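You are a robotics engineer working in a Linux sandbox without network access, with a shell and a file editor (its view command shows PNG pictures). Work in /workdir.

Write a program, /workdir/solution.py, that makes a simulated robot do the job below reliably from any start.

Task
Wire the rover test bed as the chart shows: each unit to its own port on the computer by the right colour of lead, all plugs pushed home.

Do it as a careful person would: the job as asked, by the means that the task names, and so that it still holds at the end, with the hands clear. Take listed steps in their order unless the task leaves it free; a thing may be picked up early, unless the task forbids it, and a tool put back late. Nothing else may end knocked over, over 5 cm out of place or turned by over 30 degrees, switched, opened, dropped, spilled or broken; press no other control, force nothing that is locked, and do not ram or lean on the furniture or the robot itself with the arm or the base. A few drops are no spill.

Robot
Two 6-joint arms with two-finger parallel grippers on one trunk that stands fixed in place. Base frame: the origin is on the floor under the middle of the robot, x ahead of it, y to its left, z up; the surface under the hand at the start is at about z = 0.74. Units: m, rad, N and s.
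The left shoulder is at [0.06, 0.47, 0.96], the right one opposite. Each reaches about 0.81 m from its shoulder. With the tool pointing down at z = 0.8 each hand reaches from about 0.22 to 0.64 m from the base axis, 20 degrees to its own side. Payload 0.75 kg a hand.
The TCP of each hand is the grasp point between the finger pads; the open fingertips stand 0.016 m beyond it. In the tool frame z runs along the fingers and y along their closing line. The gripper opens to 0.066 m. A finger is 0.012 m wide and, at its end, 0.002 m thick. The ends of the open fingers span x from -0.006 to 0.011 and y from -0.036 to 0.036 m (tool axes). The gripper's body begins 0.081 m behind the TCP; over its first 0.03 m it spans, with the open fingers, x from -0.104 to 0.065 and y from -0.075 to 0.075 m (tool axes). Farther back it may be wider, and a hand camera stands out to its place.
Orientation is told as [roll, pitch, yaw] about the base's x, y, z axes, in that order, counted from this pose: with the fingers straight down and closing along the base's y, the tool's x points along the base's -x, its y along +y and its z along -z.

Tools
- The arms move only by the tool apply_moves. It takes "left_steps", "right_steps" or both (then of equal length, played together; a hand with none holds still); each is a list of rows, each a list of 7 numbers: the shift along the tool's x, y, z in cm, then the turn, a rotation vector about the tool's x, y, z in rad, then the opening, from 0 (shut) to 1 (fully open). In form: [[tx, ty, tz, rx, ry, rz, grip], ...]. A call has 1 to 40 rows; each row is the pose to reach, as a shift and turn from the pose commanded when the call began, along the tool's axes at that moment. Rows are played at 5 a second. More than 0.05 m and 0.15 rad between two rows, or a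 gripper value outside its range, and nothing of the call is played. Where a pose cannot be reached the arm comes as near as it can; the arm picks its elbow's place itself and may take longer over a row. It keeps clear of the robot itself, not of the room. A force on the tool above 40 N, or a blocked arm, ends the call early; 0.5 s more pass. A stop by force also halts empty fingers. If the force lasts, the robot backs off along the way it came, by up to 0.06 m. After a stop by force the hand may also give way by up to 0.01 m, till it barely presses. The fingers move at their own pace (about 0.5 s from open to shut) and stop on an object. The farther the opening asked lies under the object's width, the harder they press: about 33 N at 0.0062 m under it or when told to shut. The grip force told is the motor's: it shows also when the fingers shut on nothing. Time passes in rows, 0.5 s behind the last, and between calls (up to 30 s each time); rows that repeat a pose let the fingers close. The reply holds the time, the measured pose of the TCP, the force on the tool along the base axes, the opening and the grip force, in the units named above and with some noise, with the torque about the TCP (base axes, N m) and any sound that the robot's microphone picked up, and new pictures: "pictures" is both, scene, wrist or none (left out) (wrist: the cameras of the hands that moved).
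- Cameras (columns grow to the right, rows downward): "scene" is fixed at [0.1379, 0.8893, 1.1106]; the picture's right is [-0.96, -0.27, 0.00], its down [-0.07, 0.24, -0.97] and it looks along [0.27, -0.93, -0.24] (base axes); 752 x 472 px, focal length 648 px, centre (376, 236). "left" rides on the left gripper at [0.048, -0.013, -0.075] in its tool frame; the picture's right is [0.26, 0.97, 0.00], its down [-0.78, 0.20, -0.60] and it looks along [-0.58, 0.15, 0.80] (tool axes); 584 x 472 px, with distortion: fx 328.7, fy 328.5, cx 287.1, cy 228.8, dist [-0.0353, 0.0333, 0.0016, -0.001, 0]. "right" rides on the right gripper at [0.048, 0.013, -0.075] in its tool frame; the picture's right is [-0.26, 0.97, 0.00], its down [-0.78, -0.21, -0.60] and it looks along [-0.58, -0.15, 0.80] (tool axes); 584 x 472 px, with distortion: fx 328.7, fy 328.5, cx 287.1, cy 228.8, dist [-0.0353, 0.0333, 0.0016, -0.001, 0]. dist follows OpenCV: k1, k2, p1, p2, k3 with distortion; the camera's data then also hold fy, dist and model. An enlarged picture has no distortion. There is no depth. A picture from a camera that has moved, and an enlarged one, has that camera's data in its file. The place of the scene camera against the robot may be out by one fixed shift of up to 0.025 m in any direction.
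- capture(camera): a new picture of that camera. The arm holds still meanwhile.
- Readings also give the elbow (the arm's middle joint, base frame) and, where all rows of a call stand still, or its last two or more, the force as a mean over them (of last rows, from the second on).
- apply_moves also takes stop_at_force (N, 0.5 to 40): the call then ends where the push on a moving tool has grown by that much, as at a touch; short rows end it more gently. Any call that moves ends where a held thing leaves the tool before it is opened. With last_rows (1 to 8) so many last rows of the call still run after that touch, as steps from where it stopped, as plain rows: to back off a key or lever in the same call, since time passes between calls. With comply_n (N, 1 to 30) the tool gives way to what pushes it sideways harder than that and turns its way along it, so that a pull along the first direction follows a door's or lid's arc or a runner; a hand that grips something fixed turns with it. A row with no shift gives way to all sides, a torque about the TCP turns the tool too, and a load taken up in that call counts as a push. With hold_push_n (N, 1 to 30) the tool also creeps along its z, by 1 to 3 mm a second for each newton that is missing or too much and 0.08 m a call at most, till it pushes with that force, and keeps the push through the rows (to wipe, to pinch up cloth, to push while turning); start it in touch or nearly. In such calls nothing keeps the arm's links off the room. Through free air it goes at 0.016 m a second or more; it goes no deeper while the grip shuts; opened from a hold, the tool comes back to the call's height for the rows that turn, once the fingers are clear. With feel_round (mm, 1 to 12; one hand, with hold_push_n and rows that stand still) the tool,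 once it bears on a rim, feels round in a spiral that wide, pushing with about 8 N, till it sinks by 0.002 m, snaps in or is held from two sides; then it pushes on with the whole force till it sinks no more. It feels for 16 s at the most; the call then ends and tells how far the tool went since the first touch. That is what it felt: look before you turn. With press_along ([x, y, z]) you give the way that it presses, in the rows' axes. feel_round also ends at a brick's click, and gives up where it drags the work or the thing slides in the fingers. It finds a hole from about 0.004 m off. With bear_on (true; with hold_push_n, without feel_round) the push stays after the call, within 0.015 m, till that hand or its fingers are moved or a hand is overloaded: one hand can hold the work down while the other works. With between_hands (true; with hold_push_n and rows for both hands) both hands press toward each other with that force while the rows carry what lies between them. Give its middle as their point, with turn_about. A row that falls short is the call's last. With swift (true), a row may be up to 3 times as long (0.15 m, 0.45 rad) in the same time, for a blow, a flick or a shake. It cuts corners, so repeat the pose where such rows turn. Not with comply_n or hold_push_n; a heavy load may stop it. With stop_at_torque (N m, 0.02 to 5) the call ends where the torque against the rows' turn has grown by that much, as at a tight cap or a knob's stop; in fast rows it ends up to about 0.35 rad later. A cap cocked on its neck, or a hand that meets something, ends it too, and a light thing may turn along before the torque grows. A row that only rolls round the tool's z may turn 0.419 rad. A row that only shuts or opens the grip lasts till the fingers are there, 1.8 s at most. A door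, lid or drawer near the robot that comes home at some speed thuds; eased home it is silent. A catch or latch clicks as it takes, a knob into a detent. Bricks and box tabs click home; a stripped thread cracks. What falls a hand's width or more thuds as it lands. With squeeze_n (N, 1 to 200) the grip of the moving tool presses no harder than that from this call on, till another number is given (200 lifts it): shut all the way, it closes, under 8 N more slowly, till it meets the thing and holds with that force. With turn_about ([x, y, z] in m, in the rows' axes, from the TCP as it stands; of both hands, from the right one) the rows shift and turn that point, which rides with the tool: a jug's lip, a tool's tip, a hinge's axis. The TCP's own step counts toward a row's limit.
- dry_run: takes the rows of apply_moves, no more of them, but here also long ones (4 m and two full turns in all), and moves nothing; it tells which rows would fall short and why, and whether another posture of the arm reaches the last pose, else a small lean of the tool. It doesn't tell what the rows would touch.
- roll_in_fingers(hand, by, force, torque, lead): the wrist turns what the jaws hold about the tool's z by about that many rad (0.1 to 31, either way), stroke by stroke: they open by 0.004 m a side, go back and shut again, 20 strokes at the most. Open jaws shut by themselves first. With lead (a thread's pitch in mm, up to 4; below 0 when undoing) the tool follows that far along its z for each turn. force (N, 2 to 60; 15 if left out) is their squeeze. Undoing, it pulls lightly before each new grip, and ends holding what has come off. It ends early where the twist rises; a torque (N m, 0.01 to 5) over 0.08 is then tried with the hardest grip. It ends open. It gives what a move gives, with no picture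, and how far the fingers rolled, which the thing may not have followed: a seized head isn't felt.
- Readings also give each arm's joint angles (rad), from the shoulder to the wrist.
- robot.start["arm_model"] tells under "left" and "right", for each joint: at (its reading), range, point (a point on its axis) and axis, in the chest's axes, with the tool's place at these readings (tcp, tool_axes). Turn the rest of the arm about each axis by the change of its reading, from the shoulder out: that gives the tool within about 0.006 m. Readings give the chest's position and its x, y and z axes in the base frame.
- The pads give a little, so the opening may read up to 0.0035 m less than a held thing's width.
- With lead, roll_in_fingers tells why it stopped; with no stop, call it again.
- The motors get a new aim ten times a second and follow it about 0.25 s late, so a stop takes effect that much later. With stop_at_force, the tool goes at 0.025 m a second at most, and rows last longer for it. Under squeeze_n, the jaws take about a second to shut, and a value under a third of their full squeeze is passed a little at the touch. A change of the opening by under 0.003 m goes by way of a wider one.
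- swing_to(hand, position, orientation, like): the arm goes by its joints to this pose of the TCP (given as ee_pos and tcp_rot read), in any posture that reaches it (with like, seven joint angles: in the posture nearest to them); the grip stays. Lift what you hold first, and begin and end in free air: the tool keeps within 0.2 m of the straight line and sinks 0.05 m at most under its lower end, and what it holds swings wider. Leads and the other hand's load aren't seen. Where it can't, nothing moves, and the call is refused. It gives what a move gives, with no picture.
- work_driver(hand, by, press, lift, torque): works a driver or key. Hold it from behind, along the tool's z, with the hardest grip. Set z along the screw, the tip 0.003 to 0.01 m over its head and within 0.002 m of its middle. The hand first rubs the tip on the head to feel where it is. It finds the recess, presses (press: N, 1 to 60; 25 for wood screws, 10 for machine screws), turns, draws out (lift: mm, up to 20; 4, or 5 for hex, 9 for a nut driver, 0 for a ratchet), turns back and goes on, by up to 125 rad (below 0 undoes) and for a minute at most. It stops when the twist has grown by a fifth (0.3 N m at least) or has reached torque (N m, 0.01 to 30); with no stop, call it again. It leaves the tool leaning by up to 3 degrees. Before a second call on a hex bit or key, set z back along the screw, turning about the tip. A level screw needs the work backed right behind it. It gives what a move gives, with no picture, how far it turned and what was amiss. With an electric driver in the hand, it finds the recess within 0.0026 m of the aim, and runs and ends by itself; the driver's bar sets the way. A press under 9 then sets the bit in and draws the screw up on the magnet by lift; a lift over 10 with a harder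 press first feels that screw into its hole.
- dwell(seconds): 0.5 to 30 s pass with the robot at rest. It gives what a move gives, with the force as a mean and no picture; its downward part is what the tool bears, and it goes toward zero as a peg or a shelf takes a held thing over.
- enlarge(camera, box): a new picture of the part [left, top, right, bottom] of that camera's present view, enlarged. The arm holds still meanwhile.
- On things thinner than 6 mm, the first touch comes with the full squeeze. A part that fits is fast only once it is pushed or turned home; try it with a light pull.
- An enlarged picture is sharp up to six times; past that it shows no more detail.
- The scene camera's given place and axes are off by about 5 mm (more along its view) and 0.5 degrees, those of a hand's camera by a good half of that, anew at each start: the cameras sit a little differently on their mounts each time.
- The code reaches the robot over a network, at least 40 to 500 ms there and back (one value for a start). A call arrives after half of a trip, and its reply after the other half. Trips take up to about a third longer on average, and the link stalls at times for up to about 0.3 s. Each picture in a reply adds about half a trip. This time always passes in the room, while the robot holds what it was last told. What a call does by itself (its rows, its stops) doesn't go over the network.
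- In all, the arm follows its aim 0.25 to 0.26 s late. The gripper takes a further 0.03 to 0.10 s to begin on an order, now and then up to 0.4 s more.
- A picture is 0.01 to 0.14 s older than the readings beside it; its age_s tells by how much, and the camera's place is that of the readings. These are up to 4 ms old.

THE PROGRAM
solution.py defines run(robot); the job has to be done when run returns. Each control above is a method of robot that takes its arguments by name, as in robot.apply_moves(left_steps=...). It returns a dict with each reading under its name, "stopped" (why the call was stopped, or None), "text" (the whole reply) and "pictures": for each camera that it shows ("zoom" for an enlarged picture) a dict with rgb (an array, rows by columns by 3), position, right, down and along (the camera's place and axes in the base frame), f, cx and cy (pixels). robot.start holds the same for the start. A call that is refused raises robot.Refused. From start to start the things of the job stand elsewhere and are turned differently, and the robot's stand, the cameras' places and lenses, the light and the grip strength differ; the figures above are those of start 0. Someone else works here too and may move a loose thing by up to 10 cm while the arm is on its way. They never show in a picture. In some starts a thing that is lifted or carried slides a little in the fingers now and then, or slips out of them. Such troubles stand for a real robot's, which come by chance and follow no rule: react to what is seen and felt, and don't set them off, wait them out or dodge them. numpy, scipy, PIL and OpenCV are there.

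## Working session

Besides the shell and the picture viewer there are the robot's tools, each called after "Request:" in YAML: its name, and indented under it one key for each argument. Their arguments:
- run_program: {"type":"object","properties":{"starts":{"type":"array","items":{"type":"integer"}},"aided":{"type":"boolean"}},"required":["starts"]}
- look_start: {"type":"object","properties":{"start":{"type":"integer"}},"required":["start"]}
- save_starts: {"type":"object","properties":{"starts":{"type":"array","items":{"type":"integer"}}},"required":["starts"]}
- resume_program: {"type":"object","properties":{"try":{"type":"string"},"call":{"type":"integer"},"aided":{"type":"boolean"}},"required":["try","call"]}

Start 0 reads:
time: 0.0
left_ee_pos: [0.3253, 0.2638, 1.1013]
left_tcp_rot: [0.01, 0.014, 0.0]
left_contact_force: [-0.5, -0.4, 0.7]
left_wrist_torque: [0.0, 0.01, -0.01]
left_grip_width: 0.0659
left_finger_force: 0.0
left_joint angles: [0.66, -0.058, 0.0, 1.501, 0.0, 1.717, 0.658]
left_elbow: [0.0929, 0.444, 1.2632]
right_ee_pos: [0.2869, -0.0241, 1.0327]
right_tcp_rot: [-0.021, 0.011, 0.007]
right_contact_force: [0.2, -0.7, -0.5]
right_wrist_torque: [0.01, 0.02, 0.0]
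right_grip_width: 0.0659
right_finger_force: 0.1
right_joint angles: [1.1, 0.555, 0.0, 0.852, 0.002, 1.758, 1.093]
right_elbow: [0.1549, -0.2841, 1.1842]
chest position: [0.0001, -0.0, 0.9601]
chest axes: [[1.0, 0.0004, 0.0], [-0.0004, 1.0, 0.0], [0.0, 0.0, 1.0]]
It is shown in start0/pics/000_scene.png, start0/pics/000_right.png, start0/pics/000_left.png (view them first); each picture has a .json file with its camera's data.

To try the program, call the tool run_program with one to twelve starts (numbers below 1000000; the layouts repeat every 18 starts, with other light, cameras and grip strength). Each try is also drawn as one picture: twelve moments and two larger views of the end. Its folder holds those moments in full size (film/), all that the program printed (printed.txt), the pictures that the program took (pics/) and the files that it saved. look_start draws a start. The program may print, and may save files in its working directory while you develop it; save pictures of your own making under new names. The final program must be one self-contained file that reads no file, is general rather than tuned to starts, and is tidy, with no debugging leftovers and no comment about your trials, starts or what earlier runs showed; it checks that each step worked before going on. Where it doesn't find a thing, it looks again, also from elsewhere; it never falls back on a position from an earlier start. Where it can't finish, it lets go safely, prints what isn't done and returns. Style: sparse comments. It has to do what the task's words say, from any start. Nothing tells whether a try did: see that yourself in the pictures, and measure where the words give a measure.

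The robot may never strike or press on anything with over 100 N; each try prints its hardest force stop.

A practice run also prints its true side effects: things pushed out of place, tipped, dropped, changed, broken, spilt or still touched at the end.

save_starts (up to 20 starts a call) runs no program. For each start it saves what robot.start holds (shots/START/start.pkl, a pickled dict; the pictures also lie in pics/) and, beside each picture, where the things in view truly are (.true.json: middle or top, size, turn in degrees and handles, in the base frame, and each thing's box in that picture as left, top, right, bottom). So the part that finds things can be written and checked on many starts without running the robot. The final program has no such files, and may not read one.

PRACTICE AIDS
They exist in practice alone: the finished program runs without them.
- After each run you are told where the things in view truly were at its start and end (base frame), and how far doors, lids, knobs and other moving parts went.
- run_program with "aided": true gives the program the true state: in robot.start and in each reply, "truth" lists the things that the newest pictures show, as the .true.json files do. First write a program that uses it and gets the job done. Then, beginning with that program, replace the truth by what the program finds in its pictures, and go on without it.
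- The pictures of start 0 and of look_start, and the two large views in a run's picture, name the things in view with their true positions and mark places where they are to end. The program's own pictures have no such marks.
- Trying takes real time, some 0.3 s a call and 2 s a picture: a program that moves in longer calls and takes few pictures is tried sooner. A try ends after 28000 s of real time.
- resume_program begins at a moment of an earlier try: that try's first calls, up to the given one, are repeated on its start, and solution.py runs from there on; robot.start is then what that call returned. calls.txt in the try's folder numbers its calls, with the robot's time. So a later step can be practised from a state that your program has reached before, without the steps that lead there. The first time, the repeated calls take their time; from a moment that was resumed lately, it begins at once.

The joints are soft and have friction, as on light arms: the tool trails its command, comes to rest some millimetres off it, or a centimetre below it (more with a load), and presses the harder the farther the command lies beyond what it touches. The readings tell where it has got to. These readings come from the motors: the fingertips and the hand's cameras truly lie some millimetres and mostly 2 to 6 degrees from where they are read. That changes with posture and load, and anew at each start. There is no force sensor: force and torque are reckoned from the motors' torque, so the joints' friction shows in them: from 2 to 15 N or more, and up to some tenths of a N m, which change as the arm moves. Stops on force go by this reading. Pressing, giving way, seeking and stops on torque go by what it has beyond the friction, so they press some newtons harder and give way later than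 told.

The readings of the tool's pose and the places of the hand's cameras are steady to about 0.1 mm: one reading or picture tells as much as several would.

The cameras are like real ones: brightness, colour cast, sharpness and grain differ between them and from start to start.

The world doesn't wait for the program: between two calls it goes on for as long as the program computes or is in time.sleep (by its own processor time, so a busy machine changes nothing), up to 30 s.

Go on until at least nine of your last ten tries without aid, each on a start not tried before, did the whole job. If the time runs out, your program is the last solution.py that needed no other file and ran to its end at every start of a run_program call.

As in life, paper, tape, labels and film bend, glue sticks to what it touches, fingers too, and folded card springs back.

```bash
cd /workdir; ls -laR . | head -60; nproc; free -g; python3 -c "import cv2, scipy, numpy; print(cv2.__version__, scipy.__version__, numpy.__version__)"; for f in start0/pics/*.json; do echo $f; cat $f; echo; done
```

```text
.:
total 16
drwxr-xr-x  4 agent agent 4096 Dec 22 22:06 .
drwxr-xr-x 22 root  root  4096 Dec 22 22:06 ..
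drwxr-xr-x  2 agent agent 4096 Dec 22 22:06 pics
drwxr-xr-x  3 agent agent 4096 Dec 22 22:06 start0

./pics:
total 8
drwxr-xr-x 2 agent agent 4096 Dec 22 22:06 .
drwxr-xr-x 4 agent agent 4096 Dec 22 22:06 ..

./start0:
total 12
drwxr-xr-x 3 agent agent 4096 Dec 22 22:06 .
drwxr-xr-x 4 agent agent 4096 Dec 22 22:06 ..
drwxr-xr-x 2 agent agent 4096 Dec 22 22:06 pics

./start0/pics:
total 1324
drwxr-xr-x 2 agent agent   4096 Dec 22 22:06 .
drwxr-xr-x 3 agent agent   4096 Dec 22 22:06 ..
-rw-r--r-- 1 agent agent    275 Jan  1  1970 000_left.json
-rw-r--r-- 1 agent agent 421591 Jan  1  1970 000_left.png
-rw-r--r-- 1 agent agent    278 Jan  1  1970 000_right.json
-rw-r--r-- 1 agent agent 379849 Jan  1  1970 000_right.png
-rw-r--r-- 1 agent agent    199 Jan  1  1970 000_scene.json
-rw-r--r-- 1 agent agent 528725 Jan  1  1970 000_scene.png
2
               total        used        free      shared  buff/cache   available
Mem:               3           0           3           0           0           3
Swap:              0           0           0
4.12.0 1.16.1 2.3.5
start0/pics/000_left.json
{"position": [0.2775, 0.2521, 1.1765], "right": [-0.2558, 0.9667, 0.0134], "down": [0.7837, 0.1992, 0.5884], "along": [0.5661, 0.161, -0.8084], "f": 328.7, "cx": 287.1, "cy": 228.8, "fy": 328.5, "dist": [-0.0353, 0.0333, 0.0016, -0.001, 0], "model": "radial", "age_s": 0.018}
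start0/pics/000_right.json
{"position": [0.2381, -0.0102, 1.1075], "right": [0.2489, 0.9682, -0.0232], "down": [0.7833, -0.1872, 0.5928], "along": [0.5696, -0.1658, -0.805], "f": 328.7, "cx": 287.1, "cy": 228.8, "fy": 328.5, "dist": [-0.0353, 0.0333, 0.0016, -0.001, 0], "model": "radial", "age_s": 0.041}
start0/pics/000_scene.json
{"position": [0.1379, 0.8893, 1.1106], "right": [-0.9617, -0.2742, 0.0], "down": [-0.0671, 0.2354, -0.9696], "along": [0.2658, -0.9324, -0.2447], "f": 648.4, "cx": 376.0, "cy": 236.0, "age_s": 0.104}
```

View /workdir/start0/pics/000_scene.png

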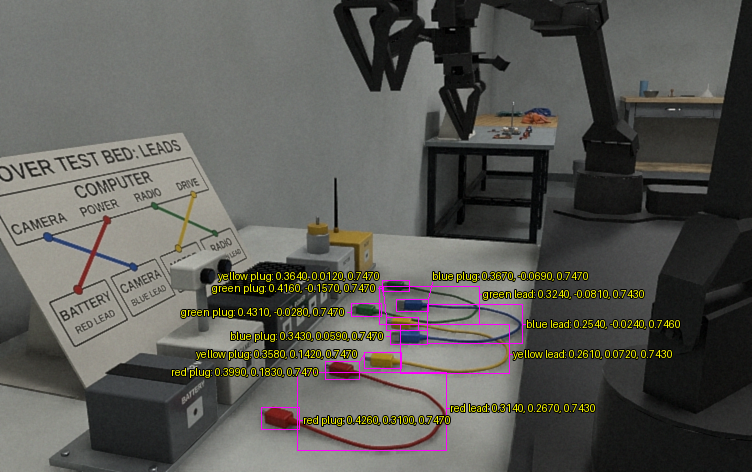

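View /workdir/start0/pics/000_right.png

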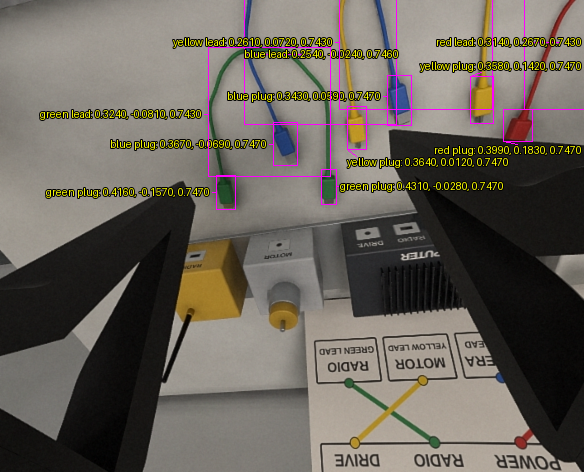

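View /workdir/start0/pics/000_left.png

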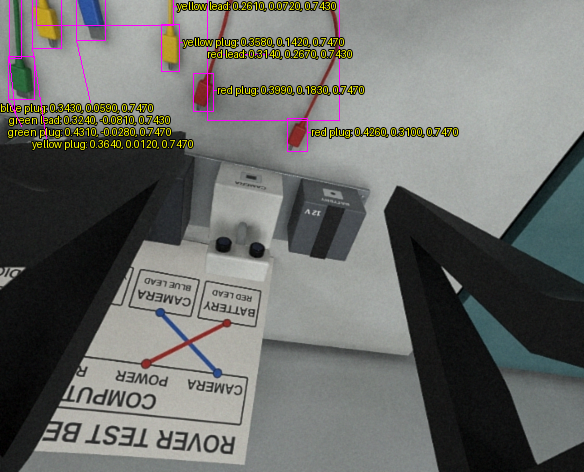

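Request:
save_starts:
  starts: [0,1,2,3,4,5,6,7,8,9,10,11,12,13,14,15,16,17]

```text
shots/0: start.pkl, pics/000_scene.true.json, pics/000_right.true.json, pics/000_left.true.json
shots/1: start.pkl, pics/000_scene.true.json, pics/000_right.true.json, pics/000_left.true.json
shots/2: start.pkl, pics/000_scene.true.json, pics/000_right.true.json, pics/000_left.true.json
shots/3: start.pkl, pics/000_scene.true.json, pics/000_right.true.json, pics/000_left.true.json
shots/4: start.pkl, pics/000_scene.true.json, pics/000_right.true.json, pics/000_left.true.json
shots/5: start.pkl, pics/000_scene.true.json, pics/000_right.true.json, pics/000_left.true.json
shots/6: start.pkl, pics/000_scene.true.json, pics/000_right.true.json, pics/000_left.true.json
shots/7: start.pkl, pics/000_scene.true.json, pics/000_right.true.json, pics/000_left.true.json
shots/8: start.pkl, pics/000_scene.true.json, pics/000_right.true.json, pics/000_left.true.json
shots/9: start.pkl, pics/000_scene.true.json, pics/000_right.true.json, pics/000_left.true.json
shots/10: start.pkl, pics/000_scene.true.json, pics/000_right.true.json, pics/000_left.true.json
shots/11: start.pkl, pics/000_scene.true.json, pics/000_right.true.json, pics/000_left.true.json
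shots/12: start.pkl, pics/000_scene.true.json, pics/000_right.true.json, pics/000_left.true.json
shots/13: start.pkl, pics/000_scene.true.json, pics/000_right.true.json, pics/000_left.true.json
shots/14: start.pkl, pics/000_scene.true.json, pics/000_right.true.json, pics/000_left.true.json
shots/15: start.pkl, pics/000_scene.true.json, pics/000_right.true.json, pics/000_left.true.json
shots/16: start.pkl, pics/000_scene.true.json, pics/000_right.true.json, pics/000_left.true.json
shots/17: start.pkl, pics/000_scene.true.json, pics/000_right.true.json, pics/000_left.true.json
```

```bash
cd /workdir; ls -R shots/0; cat shots/0/pics/000_scene.true.json; echo; python3 -c "
import pickle
d=pickle.load(open('shots/0/start.pkl','rb'))
for k,v in d.items():
    if k=='pictures':
        for c,p in v.items(): print(c,{a:(b if a!='rgb' else b.shape) for a,b in p.items()})
    else: print(k,repr(v))
"; pip list 2>/dev/null; which gcc g++ cc clang; fc-list | head
```

```text
shots/0:
pics
start.pkl

shots/0/pics:
000_left.json
000_left.png
000_left.true.json
000_right.json
000_right.png
000_right.true.json
000_scene.json
000_scene.png
000_scene.true.json
{"time_s": 0.0, "things": [{"name": "blue lead", "centre": [0.254, -0.024, 0.746], "corners": [[0.214, 0.017, 0.746], [0.22, -0.069, 0.746], [0.343, -0.074, 0.747], [0.32, 0.054, 0.747]], "top_z": 0.747, "box": [427, 304, 522, 343]}, {"name": "blue plug", "centre": [0.343, 0.059, 0.747], "size": [0.017, 0.014, 0.051], "yaw": -80.0, "tilt": 90, "foot_top_z": [0.74, 0.754], "box": [390, 330, 427, 344]}, {"name": "blue plug", "centre": [0.367, -0.069, 0.747], "size": [0.017, 0.014, 0.051], "yaw": -79.0, "tilt": 90, "foot_top_z": [0.74, 0.754], "box": [396, 299, 428, 311]}, {"name": "red lead", "centre": [0.314, 0.267, 0.743], "corners":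 [[0.266, 0.233, 0.742], [0.378, 0.187, 0.747], [0.405, 0.314, 0.747], [0.287, 0.319, 0.742]], "top_z": 0.747, "box": [297, 372, 446, 450]}, {"name": "red plug", "centre": [0.426, 0.31, 0.747], "size": [0.017, 0.014, 0.048], "yaw": -102.0, "tilt": 90, "foot_top_z": [0.74, 0.754], "box": [261, 407, 299, 429]}, {"name": "red plug", "centre": [0.399, 0.183, 0.747], "size": [0.017, 0.014, 0.048], "yaw": -102.0, "tilt": 90, "foot_top_z": [0.74, 0.754], "box": [325, 361, 359, 379]}, {"name": "green lead", "centre": [0.324, -0.081, 0.743], "corners": [[0.276, -0.114, 0.742], [0.394, -0.155, 0.747], [0.409, -0.025, 0.747], [0.283, -0.042, 0.742]], "top_z": 0.747, "box": [379, 286, 479, 324]}, {"name": "green plug", "centre": [0.431, -0.028, 0.747], "size": [0.017, 0.014, 0.047], "yaw": -97.0, "tilt": 90, "foot_top_z": [0.74, 0.754], "box": [351, 303, 381, 316]}, {"name": "green plug", "centre": [0.416, -0.157, 0.747], "size": [0.017, 0.014, 0.047], "yaw": -97.0, "tilt": 90, "foot_top_z": [0.74, 0.754], "box": [382, 280, 409, 291]}, {"name": "yellow lead", "centre": [0.261, 0.072, 0.743], "corners": [[0.221, 0.111, 0.742], [0.218, 0.03, 0.742], [0.343, 0.011, 0.747], [0.337, 0.141, 0.747]], "top_z": 0.747, "box": [400, 324, 509, 373]}, {"name": "yellow plug", "centre": [0.358, 0.142, 0.747], "size": [0.017, 0.014, 0.048], "yaw": -87.0, "tilt": 90, "foot_top_z": [0.74, 0.754], "box": [364, 352, 401, 368]}, {"name": "yellow plug", "centre": [0.364, 0.012, 0.747], "size": [0.017, 0.014, 0.048], "yaw": -87.0, "tilt": 90, "foot_top_z": [0.74, 0.754], "box": [386, 317, 418, 330]}]}
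stopped None
text 'time: 0.0\nleft_ee_pos: [0.3253, 0.2638, 1.1013]\nleft_tcp_rot: [0.01, 0.014, 0.0]\nleft_contact_force: [-0.5, -0.4, 0.7]\nleft_wrist_torque: [0.0, 0.01, -0.01]\nleft_grip_width: 0.0659\nleft_finger_force: 0.0\nleft_joint angles: [0.66, -0.058, 0.0, 1.501, 0.0, 1.717, 0.658]\nleft_elbow: [0.0929, 0.444, 1.2632]\nright_ee_pos: [0.2869, -0.0241, 1.0327]\nright_tcp_rot: [-0.021, 0.011, 0.007]\nright_contact_force: [0.2, -0.7, -0.5]\nright_wrist_torque: [0.01, 0.02, 0.0]\nright_grip_width: 0.0659\nright_finger_force: 0.1\nright_joint angles: [1.1, 0.555, 0.0, 0.852, 0.002, 1.758, 1.093]\nright_elbow: [0.1549, -0.2841, 1.1842]\nchest position: [0.0001, -0.0, 0.9601]\nchest axes: [[1.0, 0.0004, 0.0], [-0.0004, 1.0, 0.0], [0.0, 0.0, 1.0]]'
time 0.0
left_ee_pos [0.3253, 0.2638, 1.1013]
left_tcp_rot [0.01, 0.014, 0.0]
left_contact_force [-0.5, -0.4, 0.7]
left_wrist_torque [0.0, 0.01, -0.01]
left_grip_width 0.0659
left_finger_force 0.0
left_joint angles [0.66, -0.058, 0.0, 1.501, 0.0, 1.717, 0.658]
left_elbow [0.0929, 0.444, 1.2632]
right_ee_pos [0.2869, -0.0241, 1.0327]
right_tcp_rot [-0.021, 0.011, 0.007]
right_contact_force [0.2, -0.7, -0.5]
right_wrist_torque [0.01, 0.02, 0.0]
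right_grip_width 0.0659
right_finger_force 0.1
right_joint angles [1.1, 0.555, 0.0, 0.852, 0.002, 1.758, 1.093]
right_elbow [0.1549, -0.2841, 1.1842]
chest position [0.0001, -0.0, 0.9601]
chest axes [[1.0, 0.0004, 0.0], [-0.0004, 1.0, 0.0], [0.0, 0.0, 1.0]]
scene {'position': array([0.1379, 0.8893, 1.1106]), 'right': array([-0.9617, -0.2742,  0.    ]), 'down': array([-0.0671,  0.2354, -0.9696]), 'along': array([ 0.2658, -0.9324, -0.2447]), 'f': 648.4, 'cx': 376.0, 'cy': 236.0, 'age_s': 0.104, 'rgb': (472, 752, 3)}
right {'position': array([ 0.2381, -0.0102,  1.1075]), 'right': array([ 0.2489,  0.9682, -0.0232]), 'down': array([ 0.7833, -0.1872,  0.5928]), 'along': array([ 0.5696, -0.1658, -0.805 ]), 'f': 328.7, 'cx': 287.1, 'cy': 228.8, 'fy': 328.5, 'dist': array([-0.0353,  0.0333,  0.0016, -0.001 ,  0.    ]), 'model': 'radial', 'age_s': 0.041, 'rgb': (472, 584, 3)}
left {'position': array([0.2775, 0.2521, 1.1765]), 'right': array([-0.2558,  0.9667,  0.0134]), 'down': array([0.7837, 0.1992, 0.5884]), 'along': array([ 0.5661,  0.161 , -0.8084]), 'f': 328.7, 'cx': 287.1, 'cy': 228.8, 'fy': 328.5, 'dist': array([-0.0353,  0.0333,  0.0016, -0.001 ,  0.    ]), 'model': 'radial', 'age_s': 0.018, 'rgb': (472, 584, 3)}
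arm_model {'left': {'at': [0.66026, -0.05742, 0.0, 1.50063, 0.00035, 1.71705, 0.65851], 'range': [[-3.05433, 3.05433], [-1.81514, 1.22173], [0.0, 0.0], [0.03491, 3.10669], [-3.05433, 3.05433], [-1.8326, 2.19911], [-3.05433, 3.05433]], 'point': [[0.06, 0.47, -0.048], [0.06, 0.47, 0.0], [0.06, 0.47, 0.0], [0.0934, 0.4441, 0.3029], [0.25, 0.3224, 0.3284], [0.3284, 0.2616, 0.3411], [0.3268, 0.2627, 0.2363]], 'axis': [[0.0, 0.0, -1.0], [0.6134, 0.7898, 0.0], [0.0, 0.0, 0.0], [0.6134, 0.7898, 0.0], [-0.7834, 0.6084, -0.1272], [0.6134, 0.7898, -0.0003], [0.015, -0.0113, 0.9998]], 'slides': [False, False, False, False, False, False, False], 'tcp': [0.3255, 0.2638, 0.1414], 'tool_axes': [[-0.9999, 0.001, 0.0142], [0.0012, 0.9999, 0.0113], [-0.0142, 0.0113, -0.9998]]}, 'right': {'at': [1.09991, 0.55536, 0.0, 0.85259, 0.00105, 1.75702, 1.0931], 'range': [[-3.05433, 3.05433], [-1.81514, 1.22173], [0.0, 0.0], [0.03491, 3.10669], [-3.05433, 3.05433], [-1.8326, 2.19911], [-3.05433, 3.05433]], 'point': [[0.06, -0.47, -0.0481], [0.06, -0.47, 0.0], [0.06, -0.47, 0.0], [0.1547, -0.2839, 0.2235], [0.2442, -0.1081, 0.2559], [0.289, -0.0201, 0.2721], [0.2878, -0.0223, 0.1674]], 'axis': [[0.0, 0.0, 1.0], [-0.8912, 0.4537, 0.0], [0.0, 0.0, 0.0], [-0.8912, 0.4537, 0.0], [0.4476, 0.8794, 0.1621], [-0.8913, 0.4535, 0.0011], [-0.0116, -0.0204, -0.9997]], 'slides': [False, False, False, False, False, False, False], 'tcp': [0.2868, -0.0242, 0.0725], 'tool_axes': [[-0.9999, -0.0062, 0.0109], [-0.0064, 0.9998, -0.0203], [-0.0108, -0.0204, -0.9997]]}}which: no gcc in (/usr/local/sbin:/usr/local/bin:/usr/sbin:/usr/bin:/sbin:/bin)
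which: no g++ in (/usr/local/sbin:/usr/local/bin:/usr/sbin:/usr/bin:/sbin:/bin)
which: no cc in (/usr/local/sbin:/usr/local/bin:/usr/sbin:/usr/bin:/sbin:/bin)
which: no clang in (/usr/local/sbin:/usr/local/bin:/usr/sbin:/usr/bin:/sbin:/bin)
bash: fc-list: command not found
```

```bash
cd /workdir; mkdir -p dev view; cat > dev/mont.py <<'E'
import pickle,numpy as np,cv2
for g in range(3):
    rows=[]
    for r in range(3):
        row=[]
        for c in range(2):
            s=g*6+r*2+c
            d=pickle.load(open(f'shots/{s}/start.pkl','rb'))
            im=d['pictures']['scene']['rgb'].copy()
            cv2.putText(im,str(s),(10,30),0,1,(255,255,0),2)
            row.append(im)
        rows.append(np.hstack(row))
    cv2.imwrite(f'view/sc{g}.png',np.vstack(rows)[...,::-1])
E
python3 dev/mont.py
```

```text
(no output)
```

View /workdir/view/sc0.png

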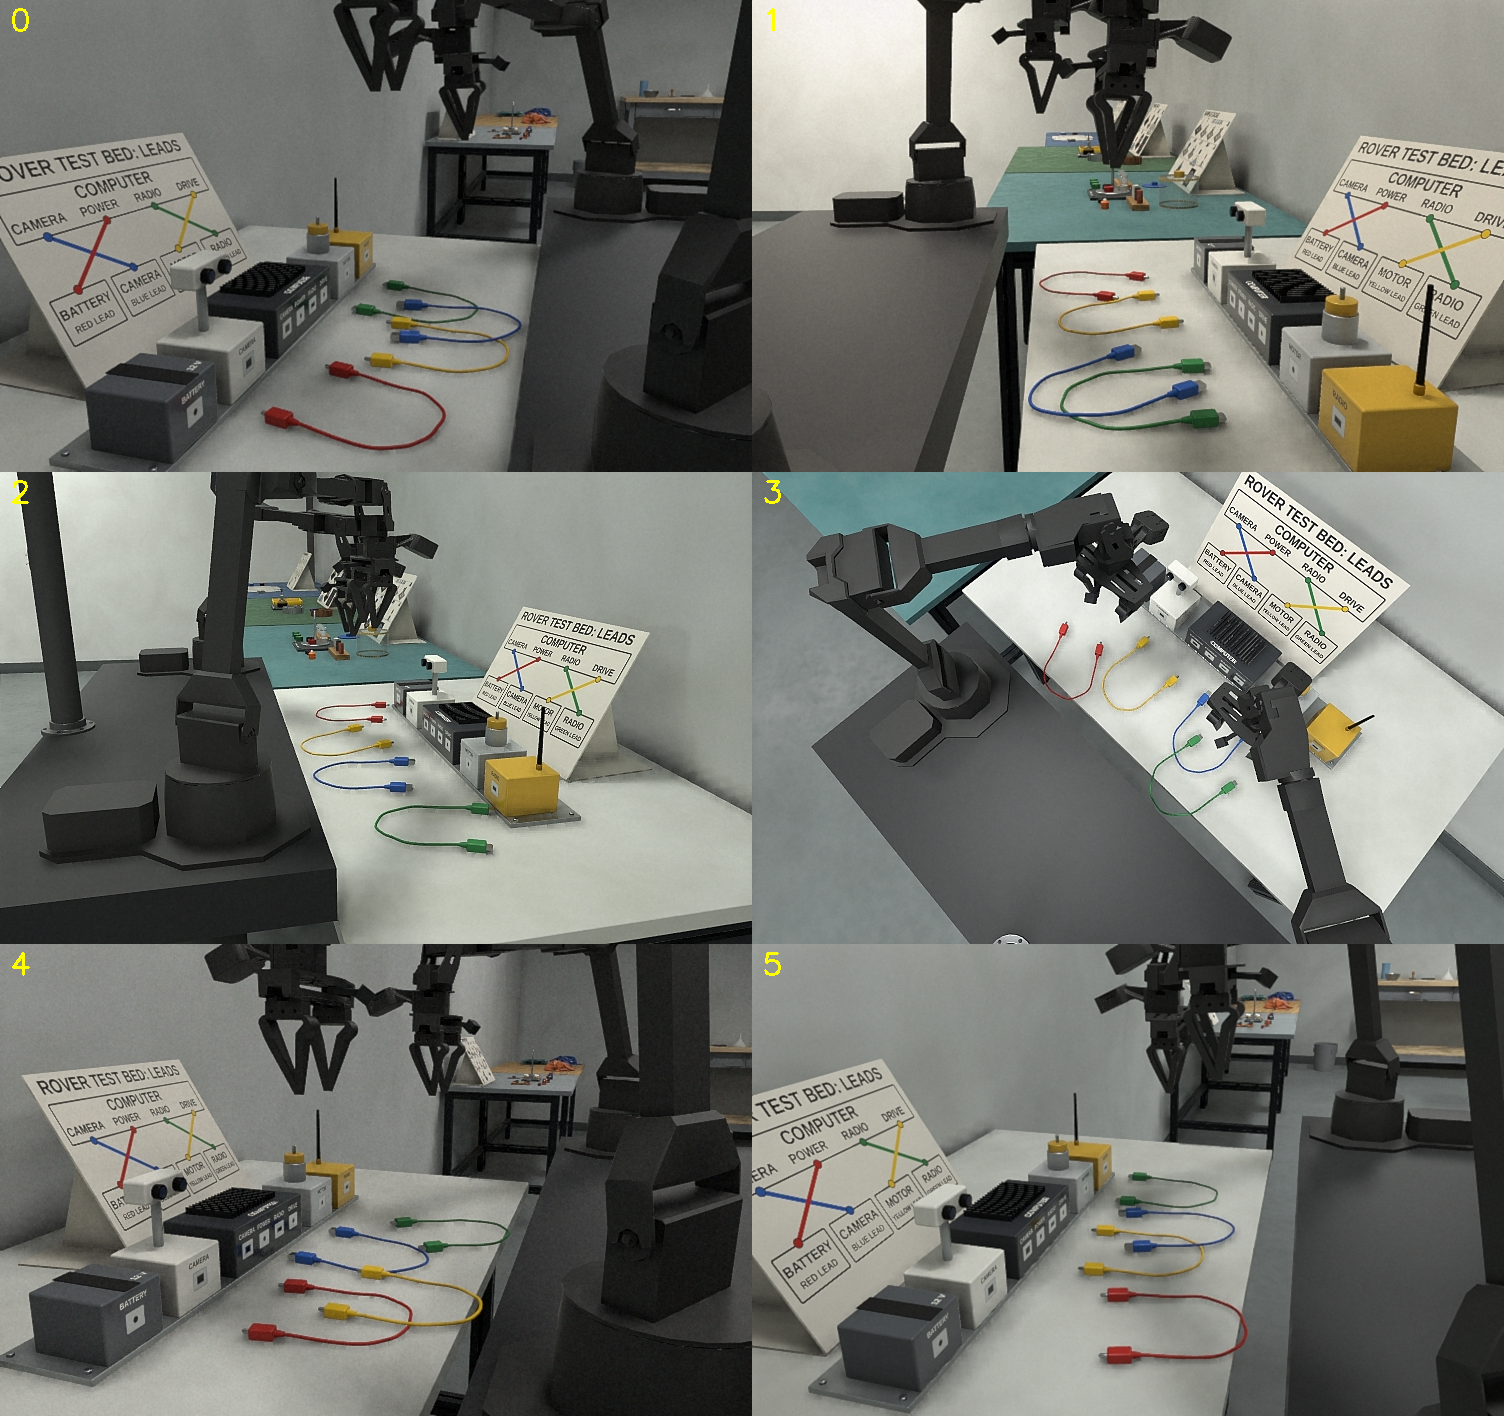

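View /workdir/view/sc1.png

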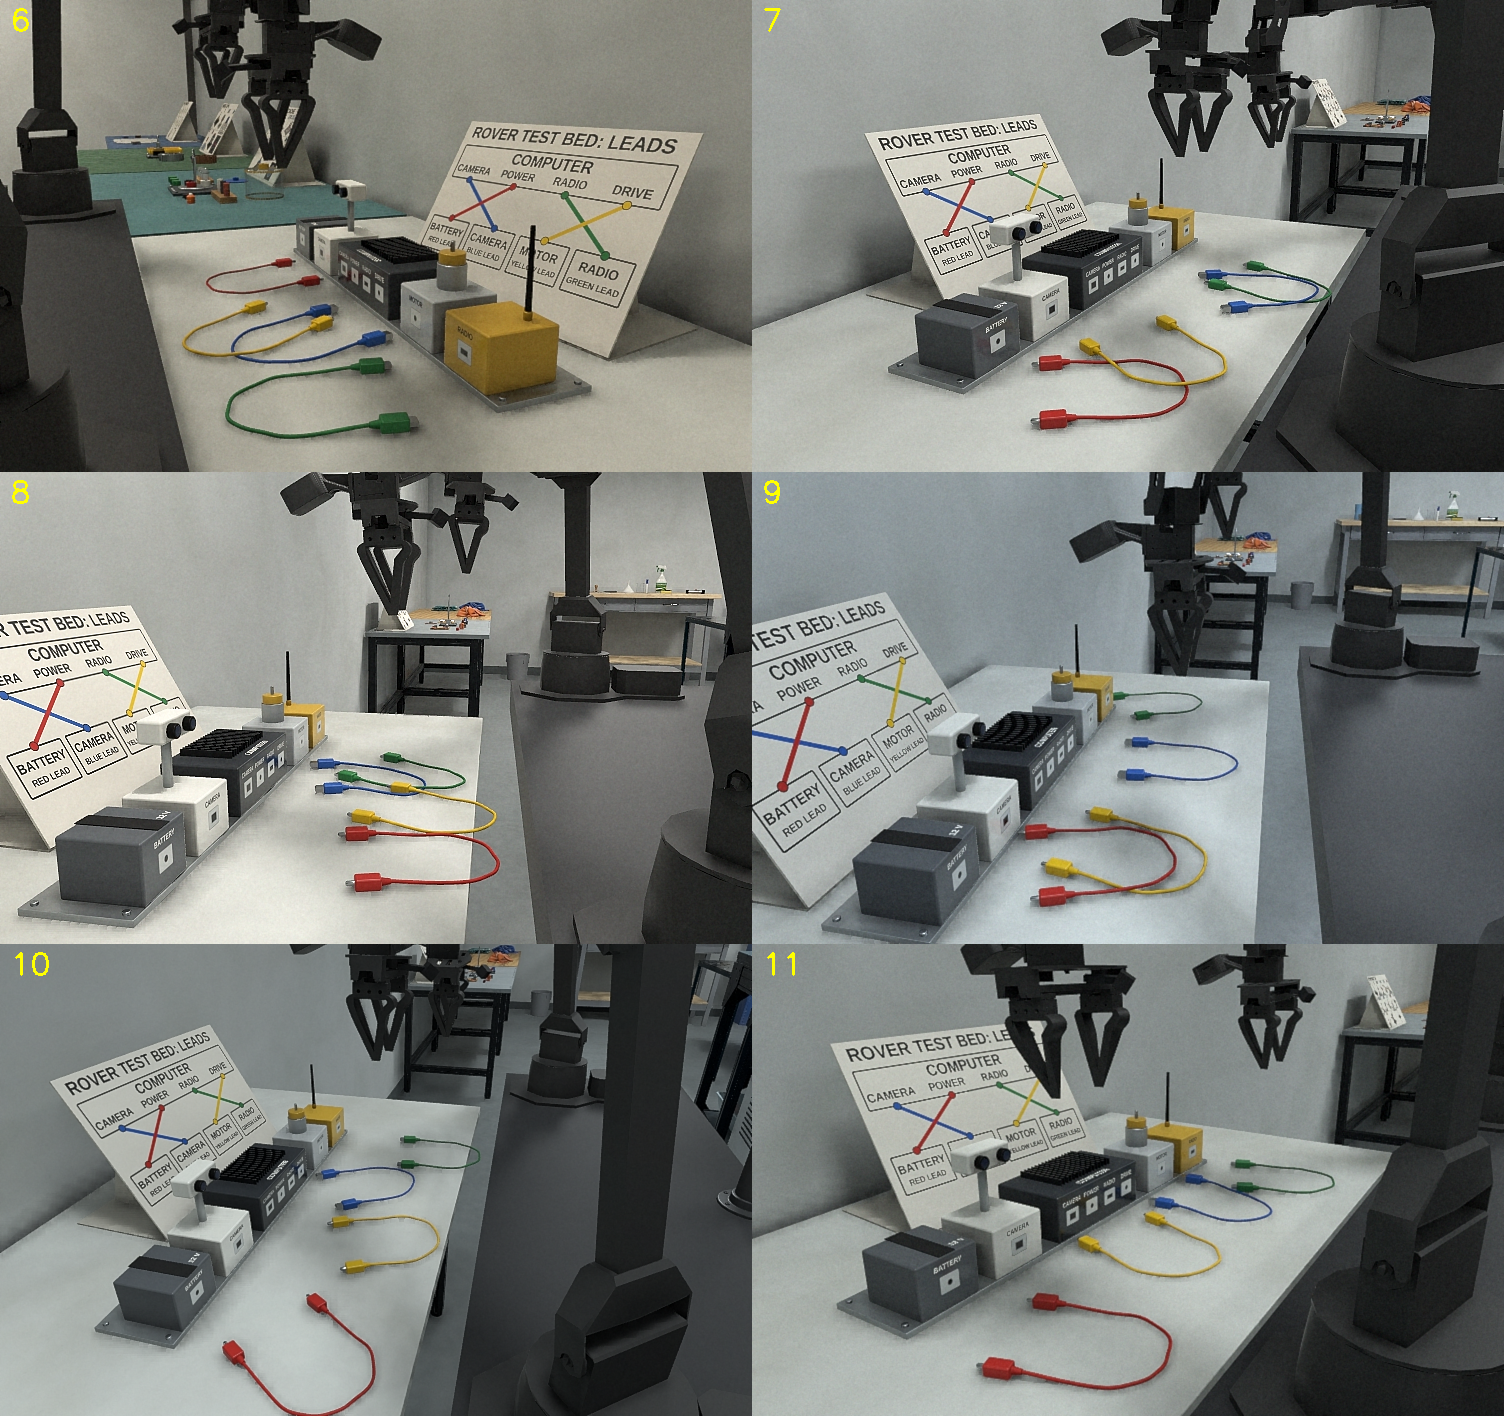

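View /workdir/view/sc2.png

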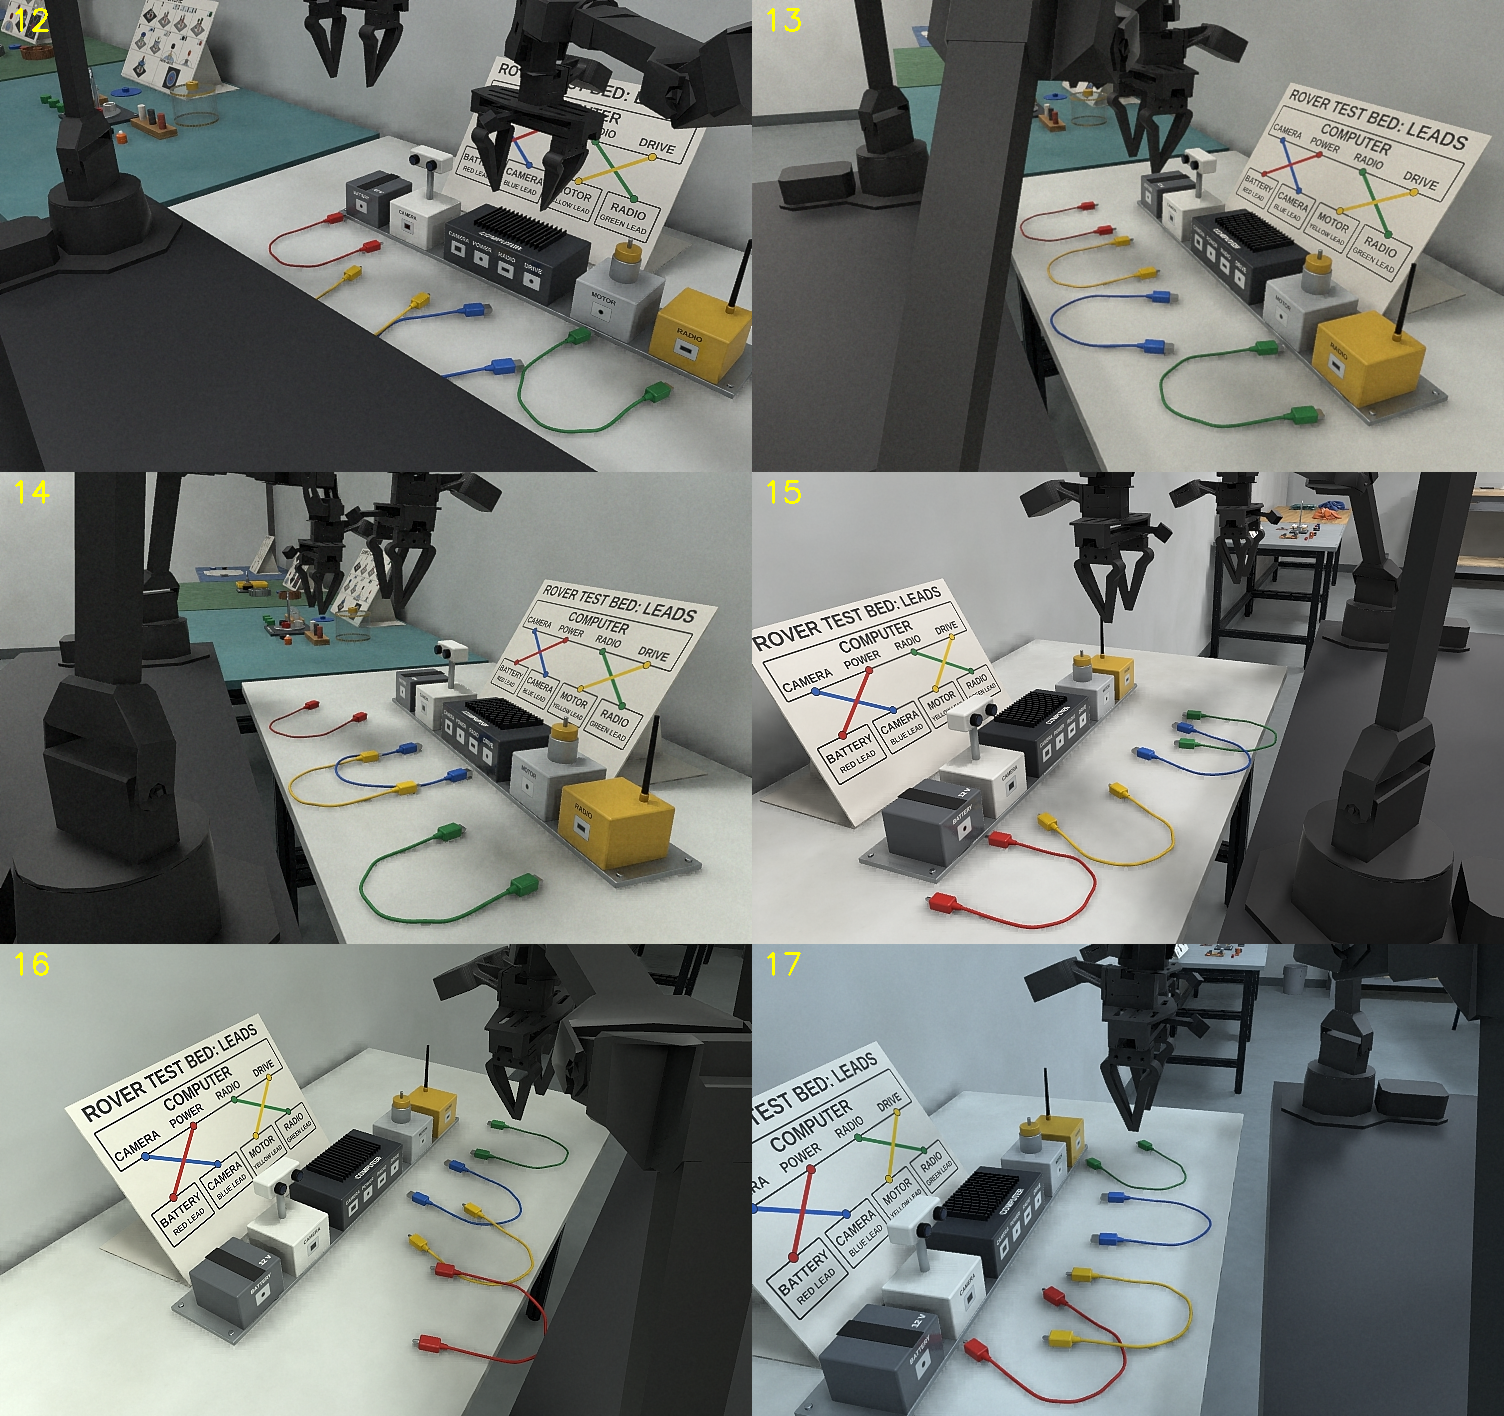

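```bash
cd /workdir; cat > dev/lst.py <<'E'
import pickle,json,numpy as np
for s in range(18):
    d=pickle.load(open(f'shots/{s}/start.pkl','rb'))
    th={}
    for c in('scene','left','right'):
        for t in json.load(open(f'shots/{s}/pics/000_{c}.true.json'))['things']:
            th[(t['name'],tuple(t['centre']))]=t
    print(s,'chest',d['chest position'],'L',d['left_ee_pos'],'R',d['right_ee_pos'],d['left_tcp_rot'], d['arm_model']['left']['point'][1], 'f',d['pictures']['left']['f'],d['pictures']['right']['f'])
    print('   ',' '.join(f"{k[0][0]}({t['centre'][0]:.2f},{t['centre'][1]:.2f},{t['centre'][2]:.3f},{t['yaw']+90:.0f})" for k,t in sorted(th.items()) if 'plug' in k[0]), {k[0] for k in th if 'plug' not in k[0] and 'lead' not in k[0]})
E
python3 dev/lst.py
cat > solution.py <<'E'
def run(robot):
    for box in ([430,210,570,310],[330,160,470,260],[560,260,720,380],[390,270,530,390],[540,310,700,420],[300,190,420,290]):
        r=robot.enlarge(camera='scene',box=box)
        print(r['text'],{k:(v if k!='rgb' else v.shape) for k,v in r['pictures']['zoom'].items()})
    r=robot.enlarge(camera='right',box=[200,100,400,260])
    print(r['text'],{k:(v if k!='rgb' else v.shape) for k,v in r['pictures']['zoom'].items()})
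    print([a for a in dir(robot) if not a.startswith('_')])
E
```

```text
0 chest [0.0001, -0.0, 0.9601] L [0.3253, 0.2638, 1.1013] R [0.2869, -0.0241, 1.0327] [0.01, 0.014, 0.0] [0.06, 0.47, 0.0] f 328.7 328.7
    b(0.34,0.06,0.747,10) b(0.37,-0.07,0.747,11) g(0.42,-0.16,0.747,-7) g(0.43,-0.03,0.747,-7) r(0.40,0.18,0.747,-12) r(0.43,0.31,0.747,-12) y(0.36,0.14,0.747,3) y(0.36,0.01,0.747,3) set()
1 chest [-0.0001, 0.0, 0.9599] L [0.2691, 0.1097, 1.068] R [0.3347, -0.1111, 1.0203] [0.019, 0.011, -0.004] [0.06, 0.47, 0.0] f 328.7 328.7
    b(0.36,-0.00,0.747,29) b(0.42,-0.12,0.747,25) g(0.42,-0.19,0.747,2) g(0.44,-0.06,0.747,-2) r(0.36,0.23,0.747,-31) r(0.42,0.34,0.747,-31) y(0.42,0.23,0.747,7) y(0.44,0.10,0.747,7) set()
2 chest [0.0, 0.0, 0.96] L [0.3383, 0.1021, 0.9888] R [0.3256, -0.1368, 1.0386] [0.017, 0.014, -0.003] [0.06, 0.47, 0.0] f 328.7 328.7
    b(0.36,-0.20,0.747,-18) b(0.40,-0.07,0.747,-18) g(0.41,-0.43,0.747,-25) g(0.46,-0.32,0.747,-25) r(0.42,0.22,0.747,-18) r(0.46,0.34,0.747,-18) y(0.35,0.16,0.747,17) y(0.39,0.04,0.747,17) {'wiring chart'}
3 chest [0.0001, -0.0, 0.96] L [0.3578, 0.2982, 1.0559] R [0.3506, -0.022, 0.987] [0.01, 0.016, -0.002] [0.06, 0.47, 0.0] f 328.7 328.7
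    b(0.46,0.09,0.747,3) b(0.46,-0.04,0.747,3) g(0.34,-0.09,0.747,-11) g(0.36,0.04,0.747,-12) r(0.34,0.47,0.747,26) r(0.37,0.36,0.747,33) y(0.43,0.18,0.747,-6) y(0.46,0.30,0.747,-2) set()
4 chest [0.0002, -0.0001, 0.9602] L [0.3884, 0.2553, 1.0203] R [0.3414, -0.0857, 0.9885] [0.012, 0.017, -0.001] [0.06, 0.47, 0.0] f 328.7 328.7
    b(0.48,-0.06,0.747,-4) b(0.49,0.07,0.747,-4) g(0.33,-0.04,0.747,37) g(0.40,-0.14,0.747,37) r(0.43,0.30,0.747,10) r(0.46,0.17,0.747,10) y(0.38,0.22,0.747,1) y(0.38,0.09,0.747,1) set()
5 chest [0.0001, 0.0, 0.9599] L [0.2796, 0.0731, 1.0582] R [0.3802, -0.171, 0.9893] [0.021, 0.011, -0.003] [0.06, 0.47, 0.0] f 328.7 328.7
    b(0.40,-0.07,0.747,20) b(0.45,-0.19,0.747,21) g(0.47,-0.24,0.747,5) g(0.48,-0.37,0.747,5) r(0.36,0.20,0.747,17) r(0.40,0.08,0.747,17) y(0.45,0.02,0.747,10) y(0.47,-0.11,0.747,10) set()
6 chest [-0.0, -0.0001, 0.96] L [0.313, 0.166, 1.0598] R [0.3232, -0.1408, 0.9895] [0.015, 0.014, -0.002] [0.06, 0.47, 0.0] f 328.7 328.7
    b(0.42,0.01,0.747,11) b(0.45,-0.12,0.747,12) g(0.38,-0.32,0.747,-14) g(0.41,-0.19,0.747,-14) r(0.44,0.29,0.747,5) r(0.45,0.16,0.747,5) y(0.33,0.06,0.747,26) y(0.40,-0.04,0.747,28) {'wiring chart'}
7 chest [0.0001, -0.0, 0.96] L [0.345, 0.2358, 1.0166] R [0.3381, -0.098, 0.988] [0.012, 0.016, -0.002] [0.06, 0.47, 0.0] f 328.7 328.7
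    b(0.34,0.06,0.747,42) b(0.42,-0.07,0.747,33) g(0.37,-0.15,0.747,-11) g(0.40,-0.02,0.747,-6) r(0.41,0.45,0.747,36) r(0.48,0.34,0.747,36) y(0.41,0.16,0.747,-27) y(0.46,0.28,0.747,-27) set()
8 chest [0.0, 0.0, 0.9598] L [0.3325, 0.1204, 1.0336] R [0.2633, -0.1204, 1.0812] [0.016, 0.014, -0.003] [0.06, 0.47, 0.0] f 328.7 328.7
    b(0.45,-0.06,0.747,19) b(0.49,-0.19,0.747,19) g(0.38,-0.24,0.747,-24) g(0.44,-0.13,0.747,-24) r(0.34,0.22,0.747,17) r(0.38,0.10,0.747,16) y(0.35,-0.08,0.747,-14) y(0.38,0.04,0.747,-14) set()
9 chest [-0.0, 0.0003, 0.9602] L [0.3284, 0.1298, 0.9891] R [0.3131, -0.165, 1.1057] [0.018, 0.012, -0.004] [0.06, 0.47, 0.0] f 328.7 328.7
    b(0.43,-0.07,0.747,9) b(0.45,-0.19,0.747,9) g(0.47,-0.33,0.747,35) g(0.55,-0.44,0.747,35) r(0.45,0.25,0.747,23) r(0.51,0.12,0.747,22) y(0.44,0.06,0.747,-9) y(0.46,0.19,0.747,-9) set()
10 chest [0.0002, -0.0, 0.96] L [0.3144, 0.1634, 1.09] R [0.2717, -0.0985, 1.066] [0.016, 0.014, -0.002] [0.06, 0.47, 0.0] f 328.7 328.7
    b(0.42,0.01,0.747,37) b(0.50,-0.10,0.747,37) g(0.35,-0.18,0.747,10) g(0.38,-0.31,0.747,10) r(0.39,0.27,0.747,-32) r(0.46,0.38,0.747,-32) y(0.36,0.18,0.747,28) y(0.42,0.07,0.747,28) set()
11 chest [0.0, 0.0001, 0.96] L [0.391, 0.3725, 1.0152] R [0.3497, -0.0299, 0.9873] [0.007, 0.017, -0.002] [0.06, 0.47, 0.0] f 328.7 328.7
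    b(0.49,0.02,0.747,6) b(0.51,-0.11,0.747,6) g(0.41,-0.12,0.747,25) g(0.47,-0.24,0.747,25) r(0.41,0.48,0.747,19) r(0.45,0.36,0.747,19) y(0.47,0.08,0.747,-14) y(0.50,0.21,0.747,-14) set()
12 chest [-0.0003, 0.0, 0.9601] L [0.3002, 0.1883, 1.0896] R [0.3486, -0.0437, 0.9867] [0.016, 0.014, -0.002] [0.06, 0.47, 0.0] f 328.7 328.7
    b(0.33,-0.05,0.747,-35) b(0.41,0.05,0.747,-35) g(0.42,-0.21,0.747,-15) g(0.46,-0.09,0.747,-15) r(0.43,0.29,0.747,-12) r(0.46,0.42,0.747,-12) y(0.35,0.25,0.747,10) y(0.37,0.12,0.747,6) set()
13 chest [-0.0, 0.0001, 0.96] L [0.3431, 0.2388, 1.0676] R [0.3475, -0.0564, 1.0245] [0.014, 0.016, -0.004] [0.06, 0.47, 0.0] f 328.7 328.7
    b(0.36,-0.06,0.747,-28) b(0.42,0.06,0.747,-28) g(0.47,-0.24,0.747,-14) g(0.50,-0.12,0.747,-14) r(0.42,0.32,0.747,-3) r(0.43,0.45,0.747,-3) y(0.43,0.14,0.747,-1) y(0.44,0.27,0.747,-1) set()
14 chest [-0.0, -0.0, 0.9601] L [0.3353, 0.1116, 0.9888] R [0.3662, -0.2002, 1.0399] [0.016, 0.012, -0.004] [0.06, 0.47, 0.0] f 328.7 328.7
    b(0.46,0.00,0.747,14) b(0.49,-0.12,0.747,14) g(0.41,-0.28,0.747,13) g(0.44,-0.40,0.747,13) r(0.36,0.29,0.747,35) r(0.43,0.19,0.747,35) y(0.39,-0.01,0.747,7) y(0.40,-0.14,0.747,7) set()
15 chest [0.0, -0.0002, 0.9601] L [0.372, 0.3012, 1.0586] R [0.2874, -0.0151, 1.0504] [0.011, 0.017, -0.002] [0.06, 0.47, 0.0] f 328.7 328.7
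    b(0.37,-0.04,0.747,-15) b(0.41,0.09,0.747,-16) g(0.35,0.02,0.747,9) g(0.37,-0.10,0.747,9) r(0.50,0.52,0.747,2) r(0.51,0.39,0.747,2) y(0.40,0.22,0.747,-29) y(0.47,0.33,0.747,-29) set()
16 chest [-0.0001, -0.0, 0.96] L [0.2788, 0.0782, 1.0631] R [0.3233, -0.1417, 1.0293] [0.019, 0.011, -0.001] [0.06, 0.47, 0.0] f 328.7 328.7
    b(0.46,-0.20,0.747,-5) b(0.47,-0.07,0.747,-5) g(0.43,-0.27,0.747,7) g(0.45,-0.39,0.747,7) r(0.31,0.21,0.747,17) r(0.35,0.07,0.749,14) y(0.38,-0.09,0.747,-17) y(0.42,0.04,0.747,-19) set()
17 chest [-0.0, -0.0001, 0.9601] L [0.3266, 0.1359, 1.0457] R [0.3701, -0.1934, 1.0305] [0.018, 0.014, -0.003] [0.06, 0.47, 0.0] f 328.7 328.7
    b(0.41,-0.05,0.747,8) b(0.43,-0.18,0.747,8) g(0.42,-0.40,0.747,-38) g(0.50,-0.30,0.747,-38) r(0.45,0.10,0.747,-28) r(0.51,0.21,0.747,-27) y(0.41,0.17,0.747,6) y(0.42,0.04,0.747,5) set()
```

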